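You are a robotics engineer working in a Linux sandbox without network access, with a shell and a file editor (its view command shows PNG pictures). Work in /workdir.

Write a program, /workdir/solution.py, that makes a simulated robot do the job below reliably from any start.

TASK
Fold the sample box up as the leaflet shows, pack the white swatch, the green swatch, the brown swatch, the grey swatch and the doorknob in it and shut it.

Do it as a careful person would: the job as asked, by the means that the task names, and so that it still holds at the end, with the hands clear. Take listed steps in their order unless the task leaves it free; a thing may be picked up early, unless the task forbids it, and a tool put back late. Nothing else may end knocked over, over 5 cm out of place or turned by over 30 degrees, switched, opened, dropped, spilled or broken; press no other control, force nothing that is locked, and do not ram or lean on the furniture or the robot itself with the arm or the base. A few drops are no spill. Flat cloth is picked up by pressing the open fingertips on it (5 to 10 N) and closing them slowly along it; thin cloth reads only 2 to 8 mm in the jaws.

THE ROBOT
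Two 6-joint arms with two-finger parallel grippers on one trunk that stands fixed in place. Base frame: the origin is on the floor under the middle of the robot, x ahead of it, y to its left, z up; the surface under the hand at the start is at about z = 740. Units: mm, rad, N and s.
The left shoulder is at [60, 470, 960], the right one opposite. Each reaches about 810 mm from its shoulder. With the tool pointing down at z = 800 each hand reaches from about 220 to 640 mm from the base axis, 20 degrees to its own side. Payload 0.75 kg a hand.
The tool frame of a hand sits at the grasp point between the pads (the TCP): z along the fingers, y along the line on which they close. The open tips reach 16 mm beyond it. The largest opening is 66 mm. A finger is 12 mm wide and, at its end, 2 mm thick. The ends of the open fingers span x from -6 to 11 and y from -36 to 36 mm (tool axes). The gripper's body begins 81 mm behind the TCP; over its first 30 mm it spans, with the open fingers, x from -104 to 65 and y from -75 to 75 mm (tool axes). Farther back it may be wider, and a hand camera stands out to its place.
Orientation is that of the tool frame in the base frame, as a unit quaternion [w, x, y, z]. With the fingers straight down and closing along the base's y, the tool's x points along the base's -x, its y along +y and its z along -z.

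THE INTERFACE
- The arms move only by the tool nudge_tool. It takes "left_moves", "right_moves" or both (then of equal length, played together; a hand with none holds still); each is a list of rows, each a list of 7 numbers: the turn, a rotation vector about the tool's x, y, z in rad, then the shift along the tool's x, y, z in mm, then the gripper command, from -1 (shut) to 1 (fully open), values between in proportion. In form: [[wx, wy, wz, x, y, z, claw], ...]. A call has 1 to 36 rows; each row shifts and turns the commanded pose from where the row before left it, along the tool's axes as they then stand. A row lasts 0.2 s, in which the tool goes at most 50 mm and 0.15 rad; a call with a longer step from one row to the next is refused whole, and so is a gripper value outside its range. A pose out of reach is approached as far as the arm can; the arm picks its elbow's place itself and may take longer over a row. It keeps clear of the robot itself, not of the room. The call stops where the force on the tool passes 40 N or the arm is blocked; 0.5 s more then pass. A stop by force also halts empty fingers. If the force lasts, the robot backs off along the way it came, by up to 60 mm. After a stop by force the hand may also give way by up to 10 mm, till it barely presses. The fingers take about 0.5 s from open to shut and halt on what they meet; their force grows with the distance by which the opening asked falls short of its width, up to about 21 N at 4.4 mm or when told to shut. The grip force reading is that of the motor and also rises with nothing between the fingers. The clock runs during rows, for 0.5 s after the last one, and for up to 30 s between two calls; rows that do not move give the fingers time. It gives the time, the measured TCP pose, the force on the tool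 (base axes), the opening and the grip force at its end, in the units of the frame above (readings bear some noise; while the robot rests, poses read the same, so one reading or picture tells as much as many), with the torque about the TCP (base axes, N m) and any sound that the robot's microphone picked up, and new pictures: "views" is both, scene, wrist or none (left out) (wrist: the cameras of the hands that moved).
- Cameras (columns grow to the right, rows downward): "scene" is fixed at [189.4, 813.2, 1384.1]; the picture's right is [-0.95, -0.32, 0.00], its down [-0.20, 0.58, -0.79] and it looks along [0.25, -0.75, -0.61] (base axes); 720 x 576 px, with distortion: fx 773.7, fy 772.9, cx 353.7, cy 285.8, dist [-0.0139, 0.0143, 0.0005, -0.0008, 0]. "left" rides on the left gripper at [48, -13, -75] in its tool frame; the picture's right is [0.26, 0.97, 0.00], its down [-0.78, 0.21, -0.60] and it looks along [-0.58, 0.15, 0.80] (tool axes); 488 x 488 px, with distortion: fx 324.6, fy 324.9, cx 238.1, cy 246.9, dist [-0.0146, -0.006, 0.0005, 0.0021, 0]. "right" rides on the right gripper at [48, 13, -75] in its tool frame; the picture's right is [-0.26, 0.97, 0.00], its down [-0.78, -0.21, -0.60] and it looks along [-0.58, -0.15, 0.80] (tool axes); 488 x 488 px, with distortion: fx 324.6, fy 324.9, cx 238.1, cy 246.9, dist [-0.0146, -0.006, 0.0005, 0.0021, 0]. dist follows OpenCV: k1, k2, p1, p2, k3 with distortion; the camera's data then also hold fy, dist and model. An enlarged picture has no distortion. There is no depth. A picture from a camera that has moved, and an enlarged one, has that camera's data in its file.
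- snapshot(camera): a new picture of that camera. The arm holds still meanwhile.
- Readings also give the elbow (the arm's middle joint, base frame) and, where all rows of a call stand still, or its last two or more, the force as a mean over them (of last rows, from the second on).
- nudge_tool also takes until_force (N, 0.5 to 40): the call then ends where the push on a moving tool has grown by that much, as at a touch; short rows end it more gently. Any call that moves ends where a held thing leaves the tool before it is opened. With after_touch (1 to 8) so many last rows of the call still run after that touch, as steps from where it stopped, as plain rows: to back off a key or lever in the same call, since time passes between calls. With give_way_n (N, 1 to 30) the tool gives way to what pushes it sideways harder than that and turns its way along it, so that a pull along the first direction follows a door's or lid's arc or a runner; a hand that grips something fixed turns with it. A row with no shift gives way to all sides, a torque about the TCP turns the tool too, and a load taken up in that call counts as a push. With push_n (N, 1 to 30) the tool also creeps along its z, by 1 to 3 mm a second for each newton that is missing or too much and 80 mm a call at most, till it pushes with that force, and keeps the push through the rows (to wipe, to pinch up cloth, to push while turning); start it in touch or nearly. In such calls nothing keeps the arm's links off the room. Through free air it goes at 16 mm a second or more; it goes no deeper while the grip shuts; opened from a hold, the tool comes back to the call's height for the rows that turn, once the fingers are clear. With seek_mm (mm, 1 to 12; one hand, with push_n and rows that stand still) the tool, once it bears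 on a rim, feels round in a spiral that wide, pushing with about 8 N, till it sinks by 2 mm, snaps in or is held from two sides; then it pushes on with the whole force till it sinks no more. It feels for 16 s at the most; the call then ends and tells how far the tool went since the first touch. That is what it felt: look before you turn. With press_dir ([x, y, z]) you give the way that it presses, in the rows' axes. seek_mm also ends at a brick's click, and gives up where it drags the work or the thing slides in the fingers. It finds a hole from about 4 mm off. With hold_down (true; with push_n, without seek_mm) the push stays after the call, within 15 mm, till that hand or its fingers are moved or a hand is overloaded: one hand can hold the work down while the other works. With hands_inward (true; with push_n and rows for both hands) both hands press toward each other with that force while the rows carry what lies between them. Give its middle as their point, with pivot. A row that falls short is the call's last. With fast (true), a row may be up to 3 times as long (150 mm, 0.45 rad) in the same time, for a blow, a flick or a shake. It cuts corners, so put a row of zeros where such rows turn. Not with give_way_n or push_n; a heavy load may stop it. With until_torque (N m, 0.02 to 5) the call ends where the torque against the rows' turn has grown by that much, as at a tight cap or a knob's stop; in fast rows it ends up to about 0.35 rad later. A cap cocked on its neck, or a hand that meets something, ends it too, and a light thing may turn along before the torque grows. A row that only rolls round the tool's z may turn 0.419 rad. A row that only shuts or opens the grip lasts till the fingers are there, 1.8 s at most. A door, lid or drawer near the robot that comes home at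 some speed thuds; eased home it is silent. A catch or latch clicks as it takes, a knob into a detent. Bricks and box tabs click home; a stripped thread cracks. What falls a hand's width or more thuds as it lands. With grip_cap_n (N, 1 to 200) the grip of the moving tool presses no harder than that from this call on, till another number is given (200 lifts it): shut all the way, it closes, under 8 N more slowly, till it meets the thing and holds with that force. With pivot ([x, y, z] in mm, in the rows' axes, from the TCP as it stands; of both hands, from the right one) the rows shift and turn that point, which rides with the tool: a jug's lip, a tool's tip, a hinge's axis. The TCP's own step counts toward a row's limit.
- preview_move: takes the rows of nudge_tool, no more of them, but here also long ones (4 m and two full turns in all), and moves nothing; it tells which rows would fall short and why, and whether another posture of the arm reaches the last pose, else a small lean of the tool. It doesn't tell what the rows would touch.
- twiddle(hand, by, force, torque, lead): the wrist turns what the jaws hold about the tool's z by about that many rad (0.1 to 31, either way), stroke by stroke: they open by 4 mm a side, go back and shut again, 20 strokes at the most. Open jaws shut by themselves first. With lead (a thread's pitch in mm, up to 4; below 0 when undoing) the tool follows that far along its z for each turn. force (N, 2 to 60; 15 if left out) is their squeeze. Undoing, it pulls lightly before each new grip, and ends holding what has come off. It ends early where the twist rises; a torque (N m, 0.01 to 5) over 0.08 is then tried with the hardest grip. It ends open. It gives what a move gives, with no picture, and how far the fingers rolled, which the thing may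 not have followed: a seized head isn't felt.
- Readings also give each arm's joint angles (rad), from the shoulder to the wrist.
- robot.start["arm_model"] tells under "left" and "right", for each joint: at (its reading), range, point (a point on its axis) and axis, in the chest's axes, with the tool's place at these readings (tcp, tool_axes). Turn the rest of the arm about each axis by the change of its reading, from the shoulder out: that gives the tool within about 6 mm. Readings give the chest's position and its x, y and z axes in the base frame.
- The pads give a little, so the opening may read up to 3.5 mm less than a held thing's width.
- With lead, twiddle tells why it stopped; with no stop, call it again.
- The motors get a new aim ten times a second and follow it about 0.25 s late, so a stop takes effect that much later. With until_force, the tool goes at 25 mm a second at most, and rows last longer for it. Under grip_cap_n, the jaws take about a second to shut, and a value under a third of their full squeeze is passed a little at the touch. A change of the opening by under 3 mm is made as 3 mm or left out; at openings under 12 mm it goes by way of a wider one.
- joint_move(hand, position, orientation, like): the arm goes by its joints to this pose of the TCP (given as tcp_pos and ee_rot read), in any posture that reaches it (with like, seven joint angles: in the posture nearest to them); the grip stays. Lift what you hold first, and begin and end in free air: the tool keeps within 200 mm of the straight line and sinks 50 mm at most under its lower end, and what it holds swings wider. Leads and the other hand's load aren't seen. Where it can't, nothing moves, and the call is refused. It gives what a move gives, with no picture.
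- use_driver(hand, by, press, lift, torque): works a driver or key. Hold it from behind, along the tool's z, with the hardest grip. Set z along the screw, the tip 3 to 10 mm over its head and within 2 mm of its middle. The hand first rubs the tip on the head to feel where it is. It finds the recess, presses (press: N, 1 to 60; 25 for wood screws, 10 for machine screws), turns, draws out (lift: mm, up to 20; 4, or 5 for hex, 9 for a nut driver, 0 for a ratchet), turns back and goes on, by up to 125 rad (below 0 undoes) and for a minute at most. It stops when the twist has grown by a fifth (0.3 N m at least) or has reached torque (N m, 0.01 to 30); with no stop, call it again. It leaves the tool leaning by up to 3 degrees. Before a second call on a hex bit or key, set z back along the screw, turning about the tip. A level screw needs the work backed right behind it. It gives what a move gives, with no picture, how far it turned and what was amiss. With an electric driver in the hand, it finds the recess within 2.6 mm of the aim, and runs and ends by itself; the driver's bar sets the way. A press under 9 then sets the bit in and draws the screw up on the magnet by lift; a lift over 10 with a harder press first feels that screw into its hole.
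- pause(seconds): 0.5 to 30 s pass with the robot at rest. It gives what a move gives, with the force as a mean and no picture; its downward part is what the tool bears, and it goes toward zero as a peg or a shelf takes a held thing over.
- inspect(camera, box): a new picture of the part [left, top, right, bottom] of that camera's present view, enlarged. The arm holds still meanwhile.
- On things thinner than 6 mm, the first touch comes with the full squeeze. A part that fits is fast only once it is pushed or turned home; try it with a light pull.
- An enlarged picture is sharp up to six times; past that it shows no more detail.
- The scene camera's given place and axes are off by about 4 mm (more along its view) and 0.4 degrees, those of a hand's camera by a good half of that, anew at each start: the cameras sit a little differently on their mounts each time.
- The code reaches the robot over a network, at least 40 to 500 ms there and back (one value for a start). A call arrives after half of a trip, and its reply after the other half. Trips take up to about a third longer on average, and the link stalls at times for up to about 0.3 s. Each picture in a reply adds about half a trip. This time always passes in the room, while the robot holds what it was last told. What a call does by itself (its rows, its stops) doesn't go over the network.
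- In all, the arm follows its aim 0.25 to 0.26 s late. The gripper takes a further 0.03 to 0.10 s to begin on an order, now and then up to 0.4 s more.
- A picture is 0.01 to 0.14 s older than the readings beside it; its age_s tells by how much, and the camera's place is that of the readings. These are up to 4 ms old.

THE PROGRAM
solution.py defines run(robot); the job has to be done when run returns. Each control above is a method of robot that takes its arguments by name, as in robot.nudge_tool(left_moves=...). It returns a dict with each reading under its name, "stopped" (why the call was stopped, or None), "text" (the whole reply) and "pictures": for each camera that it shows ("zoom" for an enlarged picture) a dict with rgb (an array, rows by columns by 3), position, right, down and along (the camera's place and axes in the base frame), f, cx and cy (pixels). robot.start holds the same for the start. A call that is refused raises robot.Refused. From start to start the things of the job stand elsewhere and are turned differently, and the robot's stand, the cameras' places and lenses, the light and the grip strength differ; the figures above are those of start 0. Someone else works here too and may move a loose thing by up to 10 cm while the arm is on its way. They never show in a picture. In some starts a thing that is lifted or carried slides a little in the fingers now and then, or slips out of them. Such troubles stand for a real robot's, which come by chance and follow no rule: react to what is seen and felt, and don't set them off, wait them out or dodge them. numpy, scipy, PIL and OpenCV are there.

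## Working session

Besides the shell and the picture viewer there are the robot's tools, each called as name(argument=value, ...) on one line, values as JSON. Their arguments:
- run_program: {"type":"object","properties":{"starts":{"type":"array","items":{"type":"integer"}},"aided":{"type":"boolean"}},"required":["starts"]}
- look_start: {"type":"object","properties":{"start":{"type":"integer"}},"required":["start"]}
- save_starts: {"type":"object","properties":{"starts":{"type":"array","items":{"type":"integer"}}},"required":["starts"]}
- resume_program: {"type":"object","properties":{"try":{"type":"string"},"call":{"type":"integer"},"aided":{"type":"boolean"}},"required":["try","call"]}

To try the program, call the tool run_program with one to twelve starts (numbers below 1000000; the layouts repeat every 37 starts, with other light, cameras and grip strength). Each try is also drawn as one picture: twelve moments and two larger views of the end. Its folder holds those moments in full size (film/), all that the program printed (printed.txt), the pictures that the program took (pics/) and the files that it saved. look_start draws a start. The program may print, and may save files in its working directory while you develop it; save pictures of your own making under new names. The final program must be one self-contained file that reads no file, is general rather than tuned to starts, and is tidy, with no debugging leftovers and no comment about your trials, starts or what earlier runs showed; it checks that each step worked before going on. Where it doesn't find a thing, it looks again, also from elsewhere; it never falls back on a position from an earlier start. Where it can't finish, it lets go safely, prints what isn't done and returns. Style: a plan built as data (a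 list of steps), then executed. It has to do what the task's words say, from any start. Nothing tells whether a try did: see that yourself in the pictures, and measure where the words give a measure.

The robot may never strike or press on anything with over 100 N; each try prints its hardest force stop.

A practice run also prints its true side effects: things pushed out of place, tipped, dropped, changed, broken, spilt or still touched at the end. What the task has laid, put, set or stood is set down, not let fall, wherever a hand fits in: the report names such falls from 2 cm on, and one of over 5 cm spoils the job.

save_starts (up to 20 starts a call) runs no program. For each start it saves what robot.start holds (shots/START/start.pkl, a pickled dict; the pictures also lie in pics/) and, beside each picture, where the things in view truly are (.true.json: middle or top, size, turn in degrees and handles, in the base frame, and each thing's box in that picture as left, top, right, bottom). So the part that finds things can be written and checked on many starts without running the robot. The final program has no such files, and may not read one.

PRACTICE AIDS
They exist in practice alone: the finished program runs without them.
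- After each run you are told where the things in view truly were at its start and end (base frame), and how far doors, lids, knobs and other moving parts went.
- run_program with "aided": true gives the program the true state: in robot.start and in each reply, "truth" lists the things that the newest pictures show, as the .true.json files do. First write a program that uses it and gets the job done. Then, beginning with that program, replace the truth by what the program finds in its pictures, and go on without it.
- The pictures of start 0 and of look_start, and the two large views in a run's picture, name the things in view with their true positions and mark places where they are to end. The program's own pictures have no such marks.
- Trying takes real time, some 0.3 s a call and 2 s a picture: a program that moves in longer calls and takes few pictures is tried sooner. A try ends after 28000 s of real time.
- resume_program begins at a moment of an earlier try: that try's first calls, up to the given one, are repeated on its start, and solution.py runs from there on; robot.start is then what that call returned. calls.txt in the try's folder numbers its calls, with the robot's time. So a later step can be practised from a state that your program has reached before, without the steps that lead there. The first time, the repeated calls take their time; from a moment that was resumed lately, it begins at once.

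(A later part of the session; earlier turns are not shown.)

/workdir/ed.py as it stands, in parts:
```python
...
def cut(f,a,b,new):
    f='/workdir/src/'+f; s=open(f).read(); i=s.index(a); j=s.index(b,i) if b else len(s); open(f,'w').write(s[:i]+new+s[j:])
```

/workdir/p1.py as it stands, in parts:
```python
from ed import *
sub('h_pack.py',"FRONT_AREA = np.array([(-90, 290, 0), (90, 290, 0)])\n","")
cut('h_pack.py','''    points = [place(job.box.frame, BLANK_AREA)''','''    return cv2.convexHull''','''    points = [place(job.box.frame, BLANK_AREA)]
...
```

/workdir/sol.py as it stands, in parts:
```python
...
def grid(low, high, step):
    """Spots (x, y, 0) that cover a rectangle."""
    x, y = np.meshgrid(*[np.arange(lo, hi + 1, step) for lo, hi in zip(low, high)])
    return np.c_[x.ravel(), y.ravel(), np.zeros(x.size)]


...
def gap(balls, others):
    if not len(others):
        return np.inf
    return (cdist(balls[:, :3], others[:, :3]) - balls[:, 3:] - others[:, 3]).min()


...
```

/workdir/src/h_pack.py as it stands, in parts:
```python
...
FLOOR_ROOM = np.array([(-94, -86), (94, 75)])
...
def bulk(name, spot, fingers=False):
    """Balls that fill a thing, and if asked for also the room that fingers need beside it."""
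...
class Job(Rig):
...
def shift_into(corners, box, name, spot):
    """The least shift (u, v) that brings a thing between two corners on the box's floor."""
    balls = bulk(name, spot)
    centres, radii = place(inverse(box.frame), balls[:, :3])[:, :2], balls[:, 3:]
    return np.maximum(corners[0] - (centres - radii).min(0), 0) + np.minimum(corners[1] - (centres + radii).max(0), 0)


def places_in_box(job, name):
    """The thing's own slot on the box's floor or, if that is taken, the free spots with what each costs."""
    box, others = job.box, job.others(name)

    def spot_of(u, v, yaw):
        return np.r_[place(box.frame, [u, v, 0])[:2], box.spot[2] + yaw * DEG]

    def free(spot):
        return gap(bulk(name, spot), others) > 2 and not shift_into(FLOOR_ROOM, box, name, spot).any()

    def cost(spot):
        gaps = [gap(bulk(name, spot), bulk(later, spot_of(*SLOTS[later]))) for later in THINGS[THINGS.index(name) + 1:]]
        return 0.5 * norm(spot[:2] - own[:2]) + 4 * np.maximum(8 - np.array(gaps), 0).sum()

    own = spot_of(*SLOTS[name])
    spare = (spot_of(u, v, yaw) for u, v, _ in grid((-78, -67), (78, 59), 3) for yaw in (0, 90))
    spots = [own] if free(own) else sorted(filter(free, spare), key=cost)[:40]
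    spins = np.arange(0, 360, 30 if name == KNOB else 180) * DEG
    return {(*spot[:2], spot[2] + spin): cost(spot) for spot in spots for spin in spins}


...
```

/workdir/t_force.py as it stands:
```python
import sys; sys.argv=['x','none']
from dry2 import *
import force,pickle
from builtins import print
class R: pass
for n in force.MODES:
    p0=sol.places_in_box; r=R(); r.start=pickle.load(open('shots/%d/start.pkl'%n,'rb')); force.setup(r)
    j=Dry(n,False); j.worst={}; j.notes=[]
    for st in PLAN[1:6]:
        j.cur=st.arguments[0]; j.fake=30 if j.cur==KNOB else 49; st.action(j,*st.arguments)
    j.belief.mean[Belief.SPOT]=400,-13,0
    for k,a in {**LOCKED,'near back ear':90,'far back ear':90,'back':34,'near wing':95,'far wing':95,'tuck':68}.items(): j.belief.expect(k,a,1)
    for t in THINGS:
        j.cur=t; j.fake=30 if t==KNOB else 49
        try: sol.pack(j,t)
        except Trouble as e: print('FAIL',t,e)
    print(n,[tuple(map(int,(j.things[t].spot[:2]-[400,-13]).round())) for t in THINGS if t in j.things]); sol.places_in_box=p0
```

```bash
cd /workdir && cat > e_tmp.py <<'E'
from ed import *
f='h_pack.py'
cut(f,"    def free(spot):","    def cost(spot):",'''    def free(spots, margin):
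        return [spot for spot in spots
                if gap(bulk(name, spot), others) > margin and not shift_into(FLOOR_ROOM, box, name, spot).any()]

''')
cut(f,"    spare = (spot_of","    spins = np",'''    spare = [spot_of(u, v, yaw) for u, v, _ in grid((-78, -67), (78, 59), 3) for yaw in (0, 90)]
    spots = sorted(free([own], 2) or free(spare, 2) or free(spare, -1), key=cost)[:40]
''')
E
python3 e_tmp.py && python3 build.py && cp sol.py sol_ctx19a.py && python3 t_force.py 2>&1 | grep -v forced; (python3 dry6.py p 4 40 1 > /tmp/p1 & python3 dry6.py p 5 40 2 > /tmp/p2 & wait); grep "NONE" /tmp/p1 /tmp/p2; python3 dry6.py s 0; awk 'length>120' sol.py; cat solution.py; diff sol_ctx18b.py sol.py
```

```text
1 [(52, 30), (-52, 30), (-52, -41), (52, -41), (0, -45)]
   slid brown swatch [527. 399.   2.]
2 [(46, 30), (-46, 30), (-52, -41), (52, -37), (-6, -46)]
3 [(46, 30), (-46, 30), (-52, -37), (52, -41), (6, -46)]
4 [(46, 24), (-46, 24), (-51, -43), (48, -46), (0, -45)]
6 [(46, 18), (-46, 30), (-52, -41), (54, -40), (-6, -43)]
7 [(46, 30), (-46, 18), (-54, -37), (52, -41), (3, -46)]
8 [(52, 28), (-46, 30), (-52, -37), (52, -41), (6, -46)]
9 [(46, 30), (-52, 28), (-52, -41), (52, -37), (-6, -46)]
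10 [(46, 22), (-52, 25), (-52, -41), (48, -46), (0, -45)]
11 [(46, 30), (-46, 30), (-52, -41), (52, -37), (-6, -46)]
12 [(46, 30), (-46, 30), (-52, -37), (52, -41), (6, -46)]
0 (66, 30, 0) [52. 30.] ['l((-14, 0, 0), 15, 0) c2']
0 (-66, 30, 0) [-52.  30.] ['l((14, 0, 0), 0, 0) c0']
0 (66, -37, 0) [ 52. -37.] ['l((-14, 0, 0), 30, 0) c4']
0 (-66, -37, 0) [-52. -37.] ['l((14, 0, 0), 15, 40) c4']
0 (78, -41, 90) [ 65. -41.] ['l((-13, 0, 0), 45, 40) c11']
0 (-78, -41, 90) [-65. -41.] ['l((13, 0, 0), 0, 40) c9']
0 (46, 56, 0) [46. 46.] ['l((0, -10, 0), 15, -40) c4']
0 (-46, 56, 0) [-46.  46.] ['l((0, -10, 0), 0, -40) c2']
0 (65, 56, 0) [53. 47.] ['l((-12, -8, 0), 15, -40) c10']
0 (-78, 44, 90) [-66.  34.] ['l((12, -9, 0), 0, 40) c5']
0 (50, 0, 45) [50.  0.] []
import sys; sys.path.insert(0,'/workdir')
from harness import go
import force
def run(robot): force.setup(robot); go(robot,99,99)
2081a2082,2083
> # The corners (u, v) of the part of the box's floor that the lid's wings and tuck flap leave free.
> FLOOR_ROOM = np.array([(-94, -86), (94, 75)])
2215,2221c2217,2220
< def get_at(job, name):
<     """If no grasp comes easily, slides a swatch to a better place, with both fingertips pressed on its top."""
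<     if name == KNOB or any(cost < EASY_GRASP for cost, _, _ in grasps(job, name)):
<         return
<     spot = job.things[name].spot
<     hand = 'left' if spot[1] > job.box.spot[1] else 'right'
<     heading = np.arctan2(*(spot - SHOULDER[hand])[1::-1])
---
> def slide(job, name, hand, shifts):
>     """Slides a swatch by the easiest of some shifts, if there is a way, with both fingertips pressed on its top."""
>     _, spot, _, in_box = job.things[name]
>     heading, top = np.arctan2(*(spot - SHOULDER[hand])[1::-1]), TABLE + CARD * in_box + SWATCH_SIZE[2]
2225c2224
<         tool = tips(axes, [*job.things[name].spot[:2], TABLE + SWATCH_SIZE[2] + 5 * abs(axes[2, 0])])
---
>         tool = tips(axes, [*job.things[name].spot[:2], top + 5 * abs(axes[2, 0])])
2228,2229c2227
<     options = {(shift, tilt, swing): cost + 0.1 * abs(tilt) + 0.05 * abs(swing)
<                for shift, cost in free_shifts(job, name, hand).items()
---
>     options = {(shift, tilt, swing): cost + 0.1 * abs(tilt) + 0.05 * abs(swing) for shift, cost in shifts.items()
2237,2239c2235,2238
<     job.confirm(hand, name, spot, False)
<     hover, on_top, _, _ = path(*option)
<     job.lost_at = [(job.things.pop(name).spot + option[0])[:2]]
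---
>     job.confirm(hand, name, spot, in_box)
>     (hover, on_top, _, _), shift = path(*option), np.array(option[0])
>     goal = job.things.pop(name).spot + shift
>     job.lost_at = [goal[:2]]
2242,2243c2241
<     end = moved(job.arms[hand].goal(), option[0])
<     job.move(hand, Way(end, force=DOWN * 10 + unit(np.array(option[0])) * 6), step=6)
---
>     job.move(hand, Way(moved(job.arms[hand].goal(), shift), force=DOWN * 10 + unit(shift) * 6), step=6)
2244a2243,2245
>     if in_box:
>         job.travel(hand, moved(hover, shift), OPEN)
>         job.confirm(hand, name, goal, in_box)
2247a2249,2255
> def get_at(job, name):
>     """If no grasp comes easily, slides a swatch to a better place."""
>     if name != KNOB and all(cost >= EASY_GRASP for cost, _, _ in grasps(job, name)):
>         hand = 'left' if job.things[name].spot[1] > job.box.spot[1] else 'right'
>         slide(job, name, hand, free_shifts(job, name, hand))
> 
> 
2339a2348,2354
> def shift_into(corners, box, name, spot):
>     """The least shift (u, v) that brings a thing between two corners on the box's floor."""
>     balls = bulk(name, spot)
>     centres, radii = place(inverse(box.frame), balls[:, :3])[:, :2], balls[:, 3:]
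>     return np.maximum(corners[0] - (centres - radii).min(0), 0) + np.minimum(corners[1] - (centres + radii).max(0), 0)
> 
> 
2347,2350c2362,2364
<     def free(spot):
<         balls = bulk(name, spot)
<         reach = np.abs(place(inverse(box.frame), balls[:, :3])[:, :2] + [0, 2]) + balls[:, 3:]
<         return (reach < [100, 81]).all() and gap(balls, others) > 2
---
>     def free(spots, margin):
>         return [spot for spot in spots
>                 if gap(bulk(name, spot), others) > margin and not shift_into(FLOOR_ROOM, box, name, spot).any()]
2353,2355c2367,2368
<         blocked = [gap(bulk(name, spot), bulk(later, spot_of(*SLOTS[later]))) < 4
<                    for later in THINGS[THINGS.index(name) + 1:]]
<         return 0.1 * norm(spot[:2] - own[:2]) + 40 * sum(blocked)
---
>         gaps = [gap(bulk(name, spot), bulk(later, spot_of(*SLOTS[later]))) for later in THINGS[THINGS.index(name) + 1:]]
>         return 0.5 * norm(spot[:2] - own[:2]) + 4 * np.maximum(8 - np.array(gaps), 0).sum()
2358,2359c2371,2372
<     spare = (spot_of(u, v, yaw) for u, v, _ in grid((-78, -60), (78, 60), 6) for yaw in (0, 90))
<     spots = [own] if free(own) else sorted(filter(free, spare), key=cost)[:40]
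---
>     spare = [spot_of(u, v, yaw) for u, v, _ in grid((-78, -67), (78, 59), 3) for yaw in (0, 90)]
>     spots = sorted(free([own], 2) or free(spare, 2) or free(spare, -1), key=cost)[:40]
2363a2377,2391
> def clear_for_flaps(job, name):
>     """Slides a swatch that lies in the way of the lid's flaps toward the middle of the box."""
>     def in_the_way():
>         return name != KNOB and norm(shift()) > 4
> 
>     def shift():
>         return shift_into(FLOOR_ROOM - [(0, CARD * 3), (0, 0)], job.box, name, job.things[name].spot)
> 
>     for hand in ('left', 'right'):
>         if in_the_way():
>             slide(job, name, hand, {tuple(job.box.frame[:3, :2] @ (shift() + 3 * unit(shift()))): 0})
>     if in_the_way():
>         raise Trouble(f'the {name} lies too close to a wall')
> 
> 
2368,2377c2396,2405
<     if job.things[name].in_box:
<         return
<     get_at(job, name)
<     try:
<         plan = choose_carry(job, name, places_in_box(job, name), True)
<     except Trouble:
<         set_aside(job, name)
<         plan = choose_carry(job, name, places_in_box(job, name), True)
<     carry(job, name, *plan, True)
<     job.check(plan[0])
---
>     if not job.things[name].in_box:
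>         get_at(job, name)
>         try:
>             plan = choose_carry(job, name, places_in_box(job, name), True)
>         except Trouble:
>             set_aside(job, name)
>             plan = choose_carry(job, name, places_in_box(job, name), True)
>         carry(job, name, *plan, True)
>         job.check(plan[0])
>     clear_for_flaps(job, name)
```

run_program(starts=[217,1,2,3,4,6,7,8,9,10,11,12], aided=true)

```text
start 217: the program ran to its end; ended at 297 s after 145 calls; force stops 0; side effects: none; picture: runs/089_start217/film.png
truly, at the start (base frame, mm): sample box middle [395.0, 26.0, 741.0], turned 163.0 degrees; white swatch middle [417.0, 339.0, 749.0], turned -98.0 degrees; sample box inside top [394.0, 24.0, 743.0], turned 163.0 degrees; green swatch middle [586.0, 224.0, 749.0], turned -74.0 degrees; brown swatch middle [659.0, 382.0, 749.0], turned -87.0 degrees; grey swatch middle [376.0, -442.0, 749.0], turned 142.0 degrees; doorknob middle [559.0, -306.0, 751.0], turned -173.0 degrees; sample box lid middle [329.0, -194.0, 741.0], turned to 0.0 degrees (shut 90.0, open 0.0); sample box back wall middle [361.0, -87.0, 741.0], turned to -0.0 degrees (shut 90.0, open 0.0); sample box left lid wing middle [445.0, -232.0, 741.0], turned to 0.0 degrees (shut 90.0, open 0.0); sample box left back ear middle [488.0, -124.0, 741.0], turned to 0.0 degrees (shut 90.0, open 0.0); sample box lid flap middle [298.0, -297.0, 741.0], turned to 0.0 degrees (shut 90.0, open 0.0); sample box right back ear middle [235.0, -48.0, 741.0], turned to 0.0 degrees (shut 90.0, open 0.0); sample box left side middle [521.0, -12.0, 741.0], turned to 0.0 degrees (shut 90.0, open 0.0); sample box right front ear middle [302.0, 176.0, 741.0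], turned to -0.0 degrees (shut 90.0, open 0.0); sample box inner wall middle [445.0, 193.0, 741.0], turned to -0.0 degrees (shut 90.0, open 0.0)
truly, at the end (base frame, mm): sample box middle [392.0, 25.0, 742.0], turned 163.0 degrees; white swatch middle [413.0, 415.0, 749.0], turned 180.0 degrees; sample box inside top [392.0, 24.0, 743.0], turned 163.0 degrees; green swatch middle [545.0, 368.0, 749.0], turned -45.0 degrees; brown swatch middle [659.0, 382.0, 749.0], turned -87.0 degrees; grey swatch middle [478.0, -448.0, 749.0], turned 0.0 degrees; doorknob middle [569.0, -388.0, 751.0], turned -43.0 degrees; sample box left side middle [499.0, -8.0, 767.0], turned to 77.4 degrees (shut 90.0, open 0.0); sample box left back ear middle [466.0, -120.0, 766.0], turned to -1.2 degrees (shut 90.0, open 0.0); sample box back wall middle [358.0, -87.0, 742.0], turned to 0.0 degrees (shut 90.0, open 0.0); sample box left front ear middle [535.0, 104.0, 766.0], turned to -1.2 degrees (shut 90.0, open 0.0); sample box front wall middle [427.0, 137.0, 742.0], turned to 0.1 degrees (shut 90.0, open 0.0); sample box left lid wing middle [440.0, -233.0, 742.0], turned to 0.0 degrees (shut 90.0, open 0.0); sample box lid middle [325.0, -194.0, 741.0], turned to -0.0 degrees (shut 90.0, open 0.0); sample box right side middle [266.0, 64.0, 742.0], turned to 0.0 degrees (shut 90.0, open 0.0); sample box right back ear middle [232.0, -48.0, 742.0], turned to 0.0 degrees (shut 90.0, open 0.0)
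truly, parts that move: sample box lid turns from 90 (shut) to 0 (open) degrees: 0 at the start, 0 to 0 on the way, -0 at the end; sample box back wall turns from 90 (shut) to 0 (open) degrees: -0 at the start, -0 to -0 on the way, 0 at the end; sample box left lid wing turns from 90 (shut) to 0 (open) degrees: 0 at the start, 0 to 0 on the way, 0 at the end; sample box left back ear turns from 90 (shut) to 0 (open) degrees: 0 at the start, -1.2 to 0 on the way, -1.2 at the end; sample box lid flap turns from 90 (shut) to 0 (open) degrees: 0 at the start, 0 to 0 on the way, 0 at the end; sample box right back ear turns from 90 (shut) to 0 (open) degrees: 0 at the start, 0 to 0 on the way, 0 at the end; sample box left side turns from 90 (shut) to 0 (open) degrees: 0 at the start, 0 to 133.3 on the way, 77.4 at the end; sample box right front ear turns from 90 (shut) to 0 (open) degrees: -0 at the start, -0 to -0 on the way, -0 at the end
~~~~~~~~^^^^^^^^^^^^^^^^^^^
  File "/workdir/sol.py", line 1409, in bring_box
    slide(job, goal)
    ~~~~~^^^^^^^^^^^
TypeError: slide() missing 2 required positional arguments: 'hand' and 'shifts'

start 1: the program ran to its end; ended at 308 s after 139 calls; force stops 0; side effects: none; picture: runs/089_start1/film.png
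truly, at the start (base frame, mm): sample box middle [373.0, 27.0, 741.0], turned -171.0 degrees; white swatch middle [303.0, 282.0, 749.0], turned 144.0 degrees; sample box inside top [373.0, 25.0, 743.0], turned -171.0 degrees; green swatch middle [437.0, 416.0, 749.0], turned -50.0 degrees; brown swatch middle [547.0, 311.0, 749.0], turned 49.0 degrees; grey swatch middle [302.0, -406.0, 749.0], turned 27.0 degrees; doorknob middle [594.0, -301.0, 751.0], turned -175.0 degrees; sample box back wall middle [392.0, -89.0, 741.0], turned to -0.0 degrees (shut 90.0, open 0.0); sample box inner wall middle [345.0, 199.0, 741.0], turned to -0.0 degrees (shut 90.0, open 0.0); sample box right back ear middle [262.0, -110.0, 741.0], turned to 0.0 degrees (shut 90.0, open 0.0); sample box wall top middle [350.0, 171.0, 741.0], turned to -0.0 degrees (shut 90.0, open 0.0); sample box front wall middle [354.0, 143.0, 741.0], turned to -0.0 degrees (shut 90.0, open 0.0); sample box lid middle [410.0, -199.0, 741.0], turned to 0.0 degrees (shut 90.0, open 0.0); sample box right side middle [243.0, 6.0, 741.0], turned to 0.0 degrees (shut 90.0, open 0.0); sample box right lid wing middle [291.0, -222.0, 741.0], turned to 0.0 degrees (shut 90.0, open 0.0); sample box left front ear middle [484.0, 164.0, 741.0], turned to -0.0 degrees (shut 90.0, open 0.0)
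truly, at the end (base frame, mm): sample box middle [361.0, 22.0, 742.0], turned -169.0 degrees; white swatch middle [320.0, 403.0, 749.0], turned -178.0 degrees; sample box inside top [361.0, 21.0, 743.0], turned -169.0 degrees; green swatch middle [437.0, 416.0, 749.0], turned -50.0 degrees; brown swatch middle [544.0, 389.0, 749.0], turned -134.0 degrees; grey swatch middle [402.0, -455.0, 749.0], turned 0.0 degrees; doorknob middle [565.0, -361.0, 751.0], turned -180.0 degrees; sample box left side middle [472.0, 45.0, 766.0], turned to 74.1 degrees (shut 90.0, open 0.0); sample box left front ear middle [449.0, 160.0, 766.0], turned to 0.0 degrees (shut 90.0, open 0.0); sample box front wall middle [338.0, 137.0, 742.0], turned to 0.0 degrees (shut 90.0, open 0.0); sample box wall top middle [332.0, 166.0, 742.0], turned to -0.0 degrees (shut 90.0, open 0.0); sample box inner wall middle [327.0, 193.0, 742.0], turned to -0.0 degrees (shut 90.0, open 0.0); sample box lid flap middle [427.0, -308.0, 742.0], turned to 0.0 degrees (shut 90.0, open 0.0); sample box left back ear middle [495.0, -70.0, 766.0], turned to 0.0 degrees (shut 90.0, open 0.0); sample box back wall middle [384.0, -93.0, 742.0], turned to 0.0 degrees (shut 90.0, open 0.0); sample box left lid wing middle [526.0, -182.0, 742.0], turned to 0.0 degrees (shut 90.0, open 0.0)
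truly, parts that move: sample box back wall turns from 90 (shut) to 0 (open) degrees: -0 at the start, -0 to -0 on the way, 0 at the end; sample box inner wall turns from 90 (shut) to 0 (open) degrees: -0 at the start, -0 to -0 on the way, -0 at the end; sample box right back ear turns from 90 (shut) to 0 (open) degrees: 0 at the start, 0 to 0 on the way, 0 at the end; sample box wall top turns from 90 (shut) to 0 (open) degrees: -0 at the start, -0 to -0 on the way, -0 at the end; sample box front wall turns from 90 (shut) to 0 (open) degrees: -0 at the start, -0 to -0 on the way, 0 at the end; sample box lid turns from 90 (shut) to 0 (open) degrees: 0 at the start, 0 to 0 on the way, 0 at the end; sample box right side turns from 90 (shut) to 0 (open) degrees: 0 at the start, 0 to 0 on the way, 0 at the end; sample box right lid wing turns from 90 (shut) to 0 (open) degrees: 0 at the start, 0 to 0 on the way, 0 at the end
forced 1
~~~~~~~~^^^^^^^^^^^^^^^^^^^
  File "/workdir/sol.py", line 1409, in bring_box
    slide(job, goal)
    ~~~~~^^^^^^^^^^^
TypeError: slide() missing 2 required positional arguments: 'hand' and 'shifts'

start 2: the program ran to its end; ended at 226 s after 126 calls; force stops 0; side effects: none; picture: runs/089_start2/film.png
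truly, at the start (base frame, mm): sample box middle [413.0, 85.0, 741.0], turned -173.0 degrees; white swatch middle [330.0, 341.0, 749.0], turned -82.0 degrees; sample box inside top [413.0, 84.0, 743.0], turned -173.0 degrees; green swatch middle [427.0, 389.0, 749.0], turned -132.0 degrees; brown swatch middle [647.0, 309.0, 749.0], turned 96.0 degrees; grey swatch middle [330.0, -444.0, 749.0], turned -169.0 degrees; doorknob middle [355.0, -336.0, 751.0], turned -91.0 degrees; sample box inner wall middle [393.0, 259.0, 741.0], turned to -0.0 degrees (shut 90.0, open 0.0); sample box wall top middle [396.0, 230.0, 741.0], turned to -0.0 degrees (shut 90.0, open 0.0); sample box right back ear middle [295.0, -46.0, 741.0], turned to 0.0 degrees (shut 90.0, open 0.0); sample box front wall middle [400.0, 202.0, 741.0], turned to -0.0 degrees (shut 90.0, open 0.0); sample box right lid wing middle [319.0, -160.0, 741.0], turned to 0.0 degrees (shut 90.0, open 0.0); sample box back wall middle [427.0, -31.0, 741.0], turned to -0.0 degrees (shut 90.0, open 0.0); sample box lid middle [439.0, -143.0, 741.0], turned to 0.0 degrees (shut 90.0, open 0.0); sample box left front ear middle [531.0, 217.0, 741.0], turned to -0.0 degrees (shut 90.0, open 0.0); sample box right front ear middle [268.0, 187.0, 741.0], turned to -0.0 degrees (shut 90.0, open 0.0)
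truly, at the end (base frame, mm): sample box middle [419.0, 82.0, 742.0], turned -174.0 degrees; white swatch middle [538.0, 366.0, 749.0], turned -45.0 degrees; sample box inside top [419.0, 81.0, 743.0], turned -174.0 degrees; green swatch middle [392.0, 429.0, 749.0], turned -135.0 degrees; brown swatch middle [647.0, 309.0, 749.0], turned 96.0 degrees; grey swatch middle [415.0, -463.0, 749.0], turned -135.0 degrees; doorknob middle [550.0, -389.0, 751.0], turned 44.0 degrees; sample box right side middle [303.0, 70.0, 765.0], turned to 66.7 degrees (shut 90.0, open 0.0); sample box right front ear middle [291.0, 187.0, 765.0], turned to 0.0 degrees (shut 90.0, open 0.0); sample box front wall middle [406.0, 199.0, 742.0], turned to 0.1 degrees (shut 90.0, open 0.0); sample box wall top middle [403.0, 228.0, 742.0], turned to -0.0 degrees (shut 90.0, open 0.0); sample box right back ear middle [316.0, -46.0, 765.0], turned to 0.0 degrees (shut 90.0, open 0.0); sample box inner wall middle [400.0, 256.0, 742.0], turned to -0.0 degrees (shut 90.0, open 0.0); sample box back wall middle [432.0, -34.0, 741.0], turned to -0.0 degrees (shut 90.0, open 0.0); sample box lid flap middle [455.0, -252.0, 742.0], turned to 0.0 degrees (shut 90.0, open 0.0); sample box left side middle [551.0, 97.0, 742.0], turned to 0.0 degrees (shut 90.0, open 0.0)
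truly, parts that move: sample box inner wall turns from 90 (shut) to 0 (open) degrees: -0 at the start, -0 to -0 on the way, -0 at the end; sample box wall top turns from 90 (shut) to 0 (open) degrees: -0 at the start, -0 to -0 on the way, -0 at the end; sample box right back ear turns from 90 (shut) to 0 (open) degrees: 0 at the start, 0 to 0 on the way, 0 at the end; sample box front wall turns from 90 (shut) to 0 (open) degrees: -0 at the start, -0 to 0.1 on the way, 0.1 at the end; sample box right lid wing turns from 90 (shut) to 0 (open) degrees: 0 at the start, 0 to 0 on the way, 0 at the end; sample box back wall turns from 90 (shut) to 0 (open) degrees: -0 at the start, -0 to -0 on the way, -0 at the end; sample box lid turns from 90 (shut) to 0 (open) degrees: 0 at the start, 0 to 0 on the way, 0 at the end; sample box left front ear turns from 90 (shut) to 0 (open) degrees: -0 at the start, -0 to -0 on the way, -0 at the end
forced 2
~~~~~~~~^^^^^^^^^^^^^^^^^^^
  File "/workdir/sol.py", line 1409, in bring_box
    slide(job, goal)
    ~~~~~^^^^^^^^^^^
TypeError: slide() missing 2 required positional arguments: 'hand' and 'shifts'

start 3: the program ran to its end; ended at 264 s after 128 calls; force stops 0; side effects: none; picture: runs/089_start3/film.png
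truly, at the start (base frame, mm): sample box middle [416.0, -13.0, 741.0], turned 173.0 degrees; white swatch middle [418.0, 396.0, 749.0], turned -16.0 degrees; sample box inside top [415.0, -15.0, 743.0], turned 173.0 degrees; green swatch middle [283.0, 302.0, 749.0], turned 141.0 degrees; brown swatch middle [622.0, 206.0, 749.0], turned 146.0 degrees; grey swatch middle [475.0, -541.0, 749.0], turned 113.0 degrees; doorknob middle [312.0, -413.0, 751.0], turned 59.0 degrees; sample box right front ear middle [299.0, 119.0, 741.0], turned to -0.0 degrees (shut 90.0, open 0.0); sample box right back ear middle [271.0, -113.0, 741.0], turned to 0.0 degrees (shut 90.0, open 0.0); sample box right side middle [284.0, 3.0, 741.0], turned to 0.0 degrees (shut 90.0, open 0.0); sample box back wall middle [402.0, -129.0, 741.0], turned to -0.0 degrees (shut 90.0, open 0.0); sample box right lid wing middle [267.0, -229.0, 741.0], turned to 0.0 degrees (shut 90.0, open 0.0); sample box lid middle [388.0, -241.0, 741.0], turned to 0.0 degrees (shut 90.0, open 0.0); sample box front wall middle [430.0, 104.0, 741.0], turned to -0.0 degrees (shut 90.0, open 0.0); sample box wall top middle [433.0, 132.0, 741.0], turned to -0.0 degrees (shut 90.0, open 0.0); sample box inner wall middle [437.0, 160.0, 741.0], turned to -0.0 degrees (shut 90.0, open 0.0)
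truly, at the end (base frame, mm): sample box middle [423.0, -11.0, 742.0], turned 174.0 degrees; white swatch middle [343.0, 420.0, 749.0], turned 47.0 degrees; green swatch middle [518.0, 385.0, 749.0], turned -42.0 degrees; brown swatch middle [477.0, 447.0, 758.0], turned -45.0 degrees; grey swatch middle [475.0, -541.0, 749.0], turned 113.0 degrees; doorknob middle [399.0, -444.0, 751.0], turned 60.0 degrees; sample box right back ear middle [294.0, -115.0, 765.0], turned to 0.0 degrees (shut 90.0, open 0.0); sample box right side middle [306.0, 1.0, 765.0], turned to 66.2 degrees (shut 90.0, open 0.0); sample box back wall middle [410.0, -128.0, 742.0], turned to 0.0 degrees (shut 90.0, open 0.0); sample box right lid wing middle [277.0, -230.0, 742.0], turned to 0.0 degrees (shut 90.0, open 0.0); sample box lid middle [399.0, -239.0, 742.0], turned to -0.0 degrees (shut 90.0, open 0.0); sample box front wall middle [435.0, 106.0, 742.0], turned to 0.0 degrees (shut 90.0, open 0.0); sample box left back ear middle [542.0, -141.0, 742.0], turned to 0.0 degrees (shut 90.0, open 0.0); sample box left side middle [554.0, -25.0, 742.0], turned to 0.0 degrees (shut 90.0, open 0.0); sample box wall top middle [438.0, 134.0, 742.0], turned to -0.0 degrees (shut 90.0, open 0.0); sample box left lid wing middle [519.0, -255.0, 742.0], turned to 0.0 degrees (shut 90.0, open 0.0)
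truly, parts that move: sample box right front ear turns from 90 (shut) to 0 (open) degrees: -0 at the start, -0 to -0 on the way, 0 at the end; sample box right back ear turns from 90 (shut) to 0 (open) degrees: 0 at the start, 0 to 0 on the way, 0 at the end; sample box right side turns from 90 (shut) to 0 (open) degrees: 0 at the start, 0 to 119 on the way, 66.2 at the end; sample box back wall turns from 90 (shut) to 0 (open) degrees: -0 at the start, -0 to -0 on the way, 0 at the end; sample box right lid wing turns from 90 (shut) to 0 (open) degrees: 0 at the start, 0 to 0 on the way, 0 at the end; sample box lid turns from 90 (shut) to 0 (open) degrees: 0 at the start, 0 to 0 on the way, -0 at the end; sample box front wall turns from 90 (shut) to 0 (open) degrees: -0 at the start, -0 to -0 on the way, 0 at the end; sample box wall top turns from 90 (shut) to 0 (open) degrees: -0 at the start, -0 to -0 on the way, -0 at the end
forced 3
~~~~~~~~^^^^^^^^^^^^^^^^^^^
  File "/workdir/sol.py", line 1409, in bring_box
    slide(job, goal)
    ~~~~~^^^^^^^^^^^
TypeError: slide() missing 2 required positional arguments: 'hand' and 'shifts'

start 4: the program ran to its end; ended at 261 s after 138 calls; force stops 0; side effects: none; picture: runs/089_start4/film.png
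truly, at the start (base frame, mm): sample box middle [484.0, 71.0, 741.0], turned 157.0 degrees; white swatch middle [312.0, 304.0, 749.0], turned -2.0 degrees; sample box inside top [484.0, 70.0, 743.0], turned 157.0 degrees; green swatch middle [417.0, 392.0, 749.0], turned -6.0 degrees; brown swatch middle [536.0, 405.0, 749.0], turned -44.0 degrees; grey swatch middle [391.0, -368.0, 749.0], turned 113.0 degrees; doorknob middle [586.0, -402.0, 751.0], turned -33.0 degrees; sample box right front ear middle [410.0, 231.0, 741.0], turned to -0.0 degrees (shut 90.0, open 0.0); sample box right side middle [363.0, 124.0, 741.0], turned to 0.0 degrees (shut 90.0, open 0.0); sample box right lid wing middle [280.0, -94.0, 741.0], turned to 0.0 degrees (shut 90.0, open 0.0); sample box front wall middle [531.0, 179.0, 741.0], turned to -0.0 degrees (shut 90.0, open 0.0); sample box lid middle [393.0, -139.0, 741.0], turned to 0.0 degrees (shut 90.0, open 0.0); sample box wall top middle [542.0, 205.0, 741.0], turned to -0.0 degrees (shut 90.0, open 0.0); sample box right back ear middle [317.0, 16.0, 741.0], turned to 0.0 degrees (shut 90.0, open 0.0); sample box back wall middle [438.0, -37.0, 741.0], turned to -0.0 degrees (shut 90.0, open 0.0); sample box inner wall middle [554.0, 231.0, 741.0], turned to -0.0 degrees (shut 90.0, open 0.0)
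truly, at the end (base frame, mm): sample box middle [436.0, 69.0, 742.0], turned 159.0 degrees; white swatch middle [298.0, 397.0, 749.0], turned 180.0 degrees; sample box inside top [435.0, 68.0, 743.0], turned 159.0 degrees; green swatch middle [405.0, 412.0, 749.0], turned -1.0 degrees; brown swatch middle [536.0, 405.0, 749.0], turned -44.0 degrees; grey swatch middle [400.0, -467.0, 749.0], turned 0.0 degrees; doorknob middle [586.0, -402.0, 751.0], turned -33.0 degrees; sample box right front ear middle [368.0, 220.0, 765.0], turned to 0.0 degrees (shut 90.0, open 0.0); sample box right side middle [327.0, 110.0, 765.0], turned to 66.7 degrees (shut 90.0, open 0.0); sample box front wall middle [477.0, 179.0, 742.0], turned to 0.0 degrees (shut 90.0, open 0.0); sample box wall top middle [488.0, 206.0, 742.0], turned to -0.0 degrees (shut 90.0, open 0.0); sample box inner wall middle [498.0, 232.0, 742.0], turned to -0.0 degrees (shut 90.0, open 0.0); sample box right back ear middle [285.0, 1.0, 765.0], turned to 0.0 degrees (shut 90.0, open 0.0); sample box back wall middle [394.0, -41.0, 741.0], turned to -0.0 degrees (shut 90.0, open 0.0); sample box left front ear middle [601.0, 132.0, 742.0], turned to 0.1 degrees (shut 90.0, open 0.0); sample box left side middle [559.0, 22.0, 742.0], turned to 0.0 degrees (shut 90.0, open 0.0)
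truly, parts that move: sample box right front ear turns from 90 (shut) to 0 (open) degrees: -0 at the start, -0 to -0 on the way, 0 at the end; sample box right side turns from 90 (shut) to 0 (open) degrees: 0 at the start, 0 to 121.9 on the way, 66.7 at the end; sample box right lid wing turns from 90 (shut) to 0 (open) degrees: 0 at the start, 0 to 0 on the way, 0 at the end; sample box front wall turns from 90 (shut) to 0 (open) degrees: -0 at the start, -0 to -0 on the way, 0 at the end; sample box lid turns from 90 (shut) to 0 (open) degrees: 0 at the start, 0 to 0 on the way, 0 at the end; sample box wall top turns from 90 (shut) to 0 (open) degrees: -0 at the start, -0 to -0 on the way, -0 at the end; sample box right back ear turns from 90 (shut) to 0 (open) degrees: 0 at the start, 0 to 0 on the way, 0 at the end; sample box back wall turns from 90 (shut) to 0 (open) degrees: -0 at the start, -0 to -0 on the way, -0 at the end
forced 4
~~~~~~~~^^^^^^^^^^^^^^^^^^^
  File "/workdir/sol.py", line 1409, in bring_box
    slide(job, goal)
    ~~~~~^^^^^^^^^^^
TypeError: slide() missing 2 required positional arguments: 'hand' and 'shifts'

start 6: the program ran to its end; ended at 178 s after 91 calls; force stops 0; side effects: none; picture: runs/089_start6/film.png
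truly, at the start (base frame, mm): sample box middle [460.0, 70.0, 741.0], turned 175.0 degrees; white swatch middle [372.0, 385.0, 749.0], turned 47.0 degrees; sample box inside top [460.0, 69.0, 743.0], turned 175.0 degrees; green swatch middle [583.0, 357.0, 749.0], turned 118.0 degrees; brown swatch middle [616.0, 460.0, 749.0], turned 178.0 degrees; grey swatch middle [594.0, -334.0, 749.0], turned 175.0 degrees; doorknob middle [712.0, -268.0, 751.0], turned 0.0 degrees; sample box right back ear middle [319.0, -34.0, 741.0], turned to 0.0 degrees (shut 90.0, open 0.0); sample box right lid wing middle [319.0, -151.0, 741.0], turned to 0.0 degrees (shut 90.0, open 0.0); sample box back wall middle [450.0, -47.0, 741.0], turned to -0.0 degrees (shut 90.0, open 0.0); sample box lid middle [440.0, -158.0, 741.0], turned to 0.0 degrees (shut 90.0, open 0.0); sample box inner wall middle [476.0, 244.0, 741.0], turned to -0.0 degrees (shut 90.0, open 0.0); sample box right side middle [329.0, 82.0, 741.0], turned to 0.0 degrees (shut 90.0, open 0.0); sample box wall top middle [473.0, 216.0, 741.0], turned to -0.0 degrees (shut 90.0, open 0.0); sample box front wall middle [471.0, 187.0, 741.0], turned to -0.0 degrees (shut 90.0, open 0.0); sample box right front ear middle [339.0, 199.0, 741.0], turned to -0.0 degrees (shut 90.0, open 0.0)
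truly, at the end (base frame, mm): sample box middle [471.0, 65.0, 742.0], turned 175.0 degrees; white swatch middle [433.0, 430.0, 749.0], turned 137.0 degrees; sample box inside top [471.0, 63.0, 743.0], turned 175.0 degrees; green swatch middle [583.0, 357.0, 749.0], turned 118.0 degrees; brown swatch middle [616.0, 460.0, 749.0], turned 178.0 degrees; grey swatch middle [556.0, -398.0, 749.0], turned -135.0 degrees; doorknob middle [712.0, -268.0, 751.0], turned 0.0 degrees; sample box right front ear middle [366.0, 193.0, 765.0], turned to 0.0 degrees (shut 90.0, open 0.0); sample box right side middle [355.0, 76.0, 765.0], turned to 67.8 degrees (shut 90.0, open 0.0); sample box front wall middle [482.0, 182.0, 742.0], turned to 0.1 degrees (shut 90.0, open 0.0); sample box wall top middle [485.0, 211.0, 742.0], turned to -0.0 degrees (shut 90.0, open 0.0); sample box inner wall middle [487.0, 239.0, 742.0], turned to -0.0 degrees (shut 90.0, open 0.0); sample box right back ear middle [344.0, -40.0, 765.0], turned to 0.0 degrees (shut 90.0, open 0.0); sample box lid flap middle [439.0, -270.0, 741.0], turned to 0.0 degrees (shut 90.0, open 0.0); sample box back wall middle [460.0, -52.0, 741.0], turned to -0.0 degrees (shut 90.0, open 0.0); sample box left front ear middle [613.0, 170.0, 742.0], turned to 0.1 degrees (shut 90.0, open 0.0)
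truly, parts that move: sample box right back ear turns from 90 (shut) to 0 (open) degrees: 0 at the start, 0 to 0 on the way, 0 at the end; sample box right lid wing turns from 90 (shut) to 0 (open) degrees: 0 at the start, 0 to 0 on the way, 0 at the end; sample box back wall turns from 90 (shut) to 0 (open) degrees: -0 at the start, -0 to -0 on the way, -0 at the end; sample box lid turns from 90 (shut) to 0 (open) degrees: 0 at the start, 0 to 0 on the way, 0 at the end; sample box inner wall turns from 90 (shut) to 0 (open) degrees: -0 at the start, -0 to -0 on the way, -0 at the end; sample box right side turns from 90 (shut) to 0 (open) degrees: 0 at the start, 0 to 123.6 on the way, 67.8 at the end; sample box wall top turns from 90 (shut) to 0 (open) degrees: -0 at the start, -0 to -0 on the way, -0 at the end; sample box front wall turns from 90 (shut) to 0 (open) degrees: -0 at the start, -0 to 0.1 on the way, 0.1 at the end
forced 6
~~~~~~~~^^^^^^^^^^^^^^^^^^^
  File "/workdir/sol.py", line 1409, in bring_box
    slide(job, goal)
    ~~~~~^^^^^^^^^^^
TypeError: slide() missing 2 required positional arguments: 'hand' and 'shifts'

start 7: the program ran to its end; ended at 286 s after 146 calls; force stops 0; side effects: none; picture: runs/089_start7/film.png
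truly, at the start (base frame, mm): sample box middle [375.0, 135.0, 741.0], turned 178.0 degrees; white swatch middle [315.0, 421.0, 749.0], turned 129.0 degrees; sample box inside top [375.0, 133.0, 743.0], turned 178.0 degrees; green swatch middle [500.0, 414.0, 749.0], turned -176.0 degrees; brown swatch middle [602.0, 372.0, 749.0], turned -60.0 degrees; grey swatch middle [359.0, -320.0, 749.0], turned 139.0 degrees; doorknob middle [386.0, -410.0, 751.0], turned -94.0 degrees; sample box right lid wing middle [245.0, -93.0, 741.0], turned to 0.0 degrees (shut 90.0, open 0.0); sample box right back ear middle [239.0, 23.0, 741.0], turned to 0.0 degrees (shut 90.0, open 0.0); sample box lid middle [367.0, -94.0, 741.0], turned to 0.0 degrees (shut 90.0, open 0.0); sample box back wall middle [371.0, 18.0, 741.0], turned to -0.0 degrees (shut 90.0, open 0.0); sample box front wall middle [379.0, 252.0, 741.0], turned to -0.0 degrees (shut 90.0, open 0.0); sample box wall top middle [380.0, 281.0, 741.0], turned to -0.0 degrees (shut 90.0, open 0.0); sample box inner wall middle [381.0, 309.0, 741.0], turned to -0.0 degrees (shut 90.0, open 0.0); sample box lid flap middle [363.0, -202.0, 741.0], turned to 0.0 degrees (shut 90.0, open 0.0); sample box right side middle [243.0, 140.0, 741.0], turned to 0.0 degrees (shut 90.0, open 0.0)
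truly, at the end (base frame, mm): sample box middle [351.0, 132.0, 742.0], turned 180.0 degrees; white swatch middle [315.0, 421.0, 749.0], turned 129.0 degrees; sample box inside top [351.0, 130.0, 743.0], turned 180.0 degrees; green swatch middle [500.0, 414.0, 749.0], turned -176.0 degrees; brown swatch middle [602.0, 372.0, 749.0], turned -60.0 degrees; grey swatch middle [550.0, -399.0, 749.0], turned -135.0 degrees; sample box left side middle [464.0, 131.0, 766.0], turned to 76.6 degrees (shut 90.0, open 0.0); sample box left front ear middle [465.0, 249.0, 766.0], turned to -0.3 degrees (shut 90.0, open 0.0); sample box front wall middle [352.0, 249.0, 742.0], turned to 0.0 degrees (shut 90.0, open 0.0); sample box wall top middle [352.0, 278.0, 742.0], turned to -0.0 degrees (shut 90.0, open 0.0); sample box left back ear middle [463.0, 15.0, 766.0], turned to -0.2 degrees (shut 90.0, open 0.0); sample box inner wall middle [352.0, 306.0, 742.0], turned to -0.0 degrees (shut 90.0, open 0.0); sample box back wall middle [351.0, 15.0, 742.0], turned to 0.0 degrees (shut 90.0, open 0.0); sample box right side middle [219.0, 133.0, 742.0], turned to 0.0 degrees (shut 90.0, open 0.0); sample box right front ear middle [220.0, 250.0, 742.0], turned to 0.1 degrees (shut 90.0, open 0.0); sample box lid middle [350.0, -97.0, 742.0], turned to -0.0 degrees (shut 90.0, open 0.0)
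truly, parts that move: sample box right lid wing turns from 90 (shut) to 0 (open) degrees: 0 at the start, 0 to 0 on the way, 0 at the end; sample box right back ear turns from 90 (shut) to 0 (open) degrees: 0 at the start, 0 to 0 on the way, 0 at the end; sample box lid turns from 90 (shut) to 0 (open) degrees: 0 at the start, 0 to 0 on the way, -0 at the end; sample box back wall turns from 90 (shut) to 0 (open) degrees: -0 at the start, -0 to -0 on the way, 0 at the end; sample box front wall turns from 90 (shut) to 0 (open) degrees: -0 at the start, -0 to 0.1 on the way, 0 at the end; sample box wall top turns from 90 (shut) to 0 (open) degrees: -0 at the start, -0 to -0 on the way, -0 at the end; sample box inner wall turns from 90 (shut) to 0 (open) degrees: -0 at the start, -0 to -0 on the way, -0 at the end; sample box lid flap turns from 90 (shut) to 0 (open) degrees: 0 at the start, 0 to 0 on the way, 0 at the end
forced 7
Trying to see that the grey swatch is out of the way: the grey swatch is not in the hand.
~~~~~~~~^^^^^^^^^^^^^^^^^^^
  File "/workdir/sol.py", line 1409, in bring_box
    slide(job, goal)
    ~~~~~^^^^^^^^^^^
TypeError: slide() missing 2 required positional arguments: 'hand' and 'shifts'

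start 8: the program ran to its end; ended at 207 s after 111 calls; force stops 0; side effects: none; picture: runs/089_start8/film.png
truly, at the start (base frame, mm): sample box middle [357.0, 136.0, 741.0], turned 176.0 degrees; white swatch middle [247.0, 486.0, 749.0], turned -103.0 degrees; sample box inside top [357.0, 134.0, 743.0], turned 176.0 degrees; green swatch middle [412.0, 421.0, 749.0], turned -150.0 degrees; brown swatch middle [593.0, 480.0, 749.0], turned 63.0 degrees; grey swatch middle [526.0, -340.0, 749.0], turned 113.0 degrees; doorknob middle [285.0, -276.0, 751.0], turned -86.0 degrees; sample box inner wall middle [370.0, 310.0, 741.0], turned to -0.0 degrees (shut 90.0, open 0.0); sample box back wall middle [348.0, 19.0, 741.0], turned to -0.0 degrees (shut 90.0, open 0.0); sample box wall top middle [368.0, 282.0, 741.0], turned to -0.0 degrees (shut 90.0, open 0.0); sample box lid middle [340.0, -92.0, 741.0], turned to 0.0 degrees (shut 90.0, open 0.0); sample box front wall middle [366.0, 253.0, 741.0], turned to -0.0 degrees (shut 90.0, open 0.0); sample box left lid wing middle [461.0, -105.0, 741.0], turned to 0.0 degrees (shut 90.0, open 0.0); sample box left back ear middle [480.0, 10.0, 741.0], turned to 0.0 degrees (shut 90.0, open 0.0); sample box right lid wing middle [218.0, -87.0, 741.0], turned to 0.0 degrees (shut 90.0, open 0.0); sample box right back ear middle [217.0, 30.0, 741.0], turned to 0.0 degrees (shut 90.0, open 0.0)
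truly, at the end (base frame, mm): sample box middle [344.0, 136.0, 742.0], turned 176.0 degrees; white swatch middle [247.0, 486.0, 749.0], turned -103.0 degrees; sample box inside top [344.0, 134.0, 743.0], turned 176.0 degrees; green swatch middle [412.0, 421.0, 749.0], turned -150.0 degrees; grey swatch middle [409.0, -461.0, 749.0], turned 1.0 degrees; doorknob middle [514.0, -415.0, 751.0], turned -85.0 degrees; sample box left side middle [457.0, 128.0, 766.0], turned to 74.8 degrees (shut 90.0, open 0.0); sample box left front ear middle [465.0, 245.0, 766.0], turned to 0.0 degrees (shut 90.0, open 0.0); sample box front wall middle [352.0, 253.0, 742.0], turned to 0.1 degrees (shut 90.0, open 0.0); sample box left back ear middle [449.0, 12.0, 766.0], turned to 0.0 degrees (shut 90.0, open 0.0); sample box wall top middle [353.0, 281.0, 742.0], turned to -0.0 degrees (shut 90.0, open 0.0); sample box back wall middle [336.0, 19.0, 741.0], turned to -0.0 degrees (shut 90.0, open 0.0); sample box inner wall middle [355.0, 310.0, 742.0], turned to -0.0 degrees (shut 90.0, open 0.0); sample box right side middle [212.0, 144.0, 742.0], turned to 0.0 degrees (shut 90.0, open 0.0); sample box right front ear middle [220.0, 261.0, 742.0], turned to 0.1 degrees (shut 90.0, open 0.0); sample box right back ear middle [205.0, 28.0, 742.0], turned to 0.0 degrees (shut 90.0, open 0.0)
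truly, parts that move: sample box inner wall turns from 90 (shut) to 0 (open) degrees: -0 at the start, -0 to -0 on the way, -0 at the end; sample box back wall turns from 90 (shut) to 0 (open) degrees: -0 at the start, -0 to -0 on the way, -0 at the end; sample box wall top turns from 90 (shut) to 0 (open) degrees: -0 at the start, -0 to -0 on the way, -0 at the end; sample box lid turns from 90 (shut) to 0 (open) degrees: 0 at the start, 0 to 0 on the way, 0 at the end; sample box front wall turns from 90 (shut) to 0 (open) degrees: -0 at the start, -0 to 0.1 on the way, 0.1 at the end; sample box left lid wing turns from 90 (shut) to 0 (open) degrees: 0 at the start, 0 to 0 on the way, 0 at the end; sample box left back ear turns from 90 (shut) to 0 (open) degrees: 0 at the start, 0 to 0 on the way, 0 at the end; sample box right lid wing turns from 90 (shut) to 0 (open) degrees: 0 at the start, 0 to 0 on the way, 0 at the end
forced 8
~~~~~~~~^^^^^^^^^^^^^^^^^^^
  File "/workdir/sol.py", line 1409, in bring_box
    slide(job, goal)
    ~~~~~^^^^^^^^^^^
TypeError: slide() missing 2 required positional arguments: 'hand' and 'shifts'

start 9: the program ran to its end; ended at 268 s after 137 calls; force stops 0; side effects: none; picture: runs/089_start9/film.png
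truly, at the start (base frame, mm): sample box middle [418.0, 69.0, 741.0], turned -178.0 degrees; white swatch middle [328.0, 387.0, 749.0], turned 37.0 degrees; sample box inside top [418.0, 67.0, 743.0], turned -178.0 degrees; green swatch middle [433.0, 349.0, 749.0], turned 82.0 degrees; brown swatch middle [596.0, 301.0, 749.0], turned -135.0 degrees; grey swatch middle [558.0, -346.0, 749.0], turned -106.0 degrees; doorknob middle [336.0, -402.0, 751.0], turned 68.0 degrees; sample box inner wall middle [413.0, 244.0, 741.0], turned to -0.0 degrees (shut 90.0, open 0.0); sample box wall top middle [414.0, 215.0, 741.0], turned to -0.0 degrees (shut 90.0, open 0.0); sample box front wall middle [415.0, 186.0, 741.0], turned to -0.0 degrees (shut 90.0, open 0.0); sample box right front ear middle [283.0, 183.0, 741.0], turned to -0.0 degrees (shut 90.0, open 0.0); sample box right back ear middle [290.0, -51.0, 741.0], turned to 0.0 degrees (shut 90.0, open 0.0); sample box right lid wing middle [303.0, -167.0, 741.0], turned to 0.0 degrees (shut 90.0, open 0.0); sample box back wall middle [422.0, -48.0, 741.0], turned to -0.0 degrees (shut 90.0, open 0.0); sample box lid middle [425.0, -160.0, 741.0], turned to 0.0 degrees (shut 90.0, open 0.0); sample box left front ear middle [547.0, 190.0, 741.0], turned to -0.0 degrees (shut 90.0, open 0.0)
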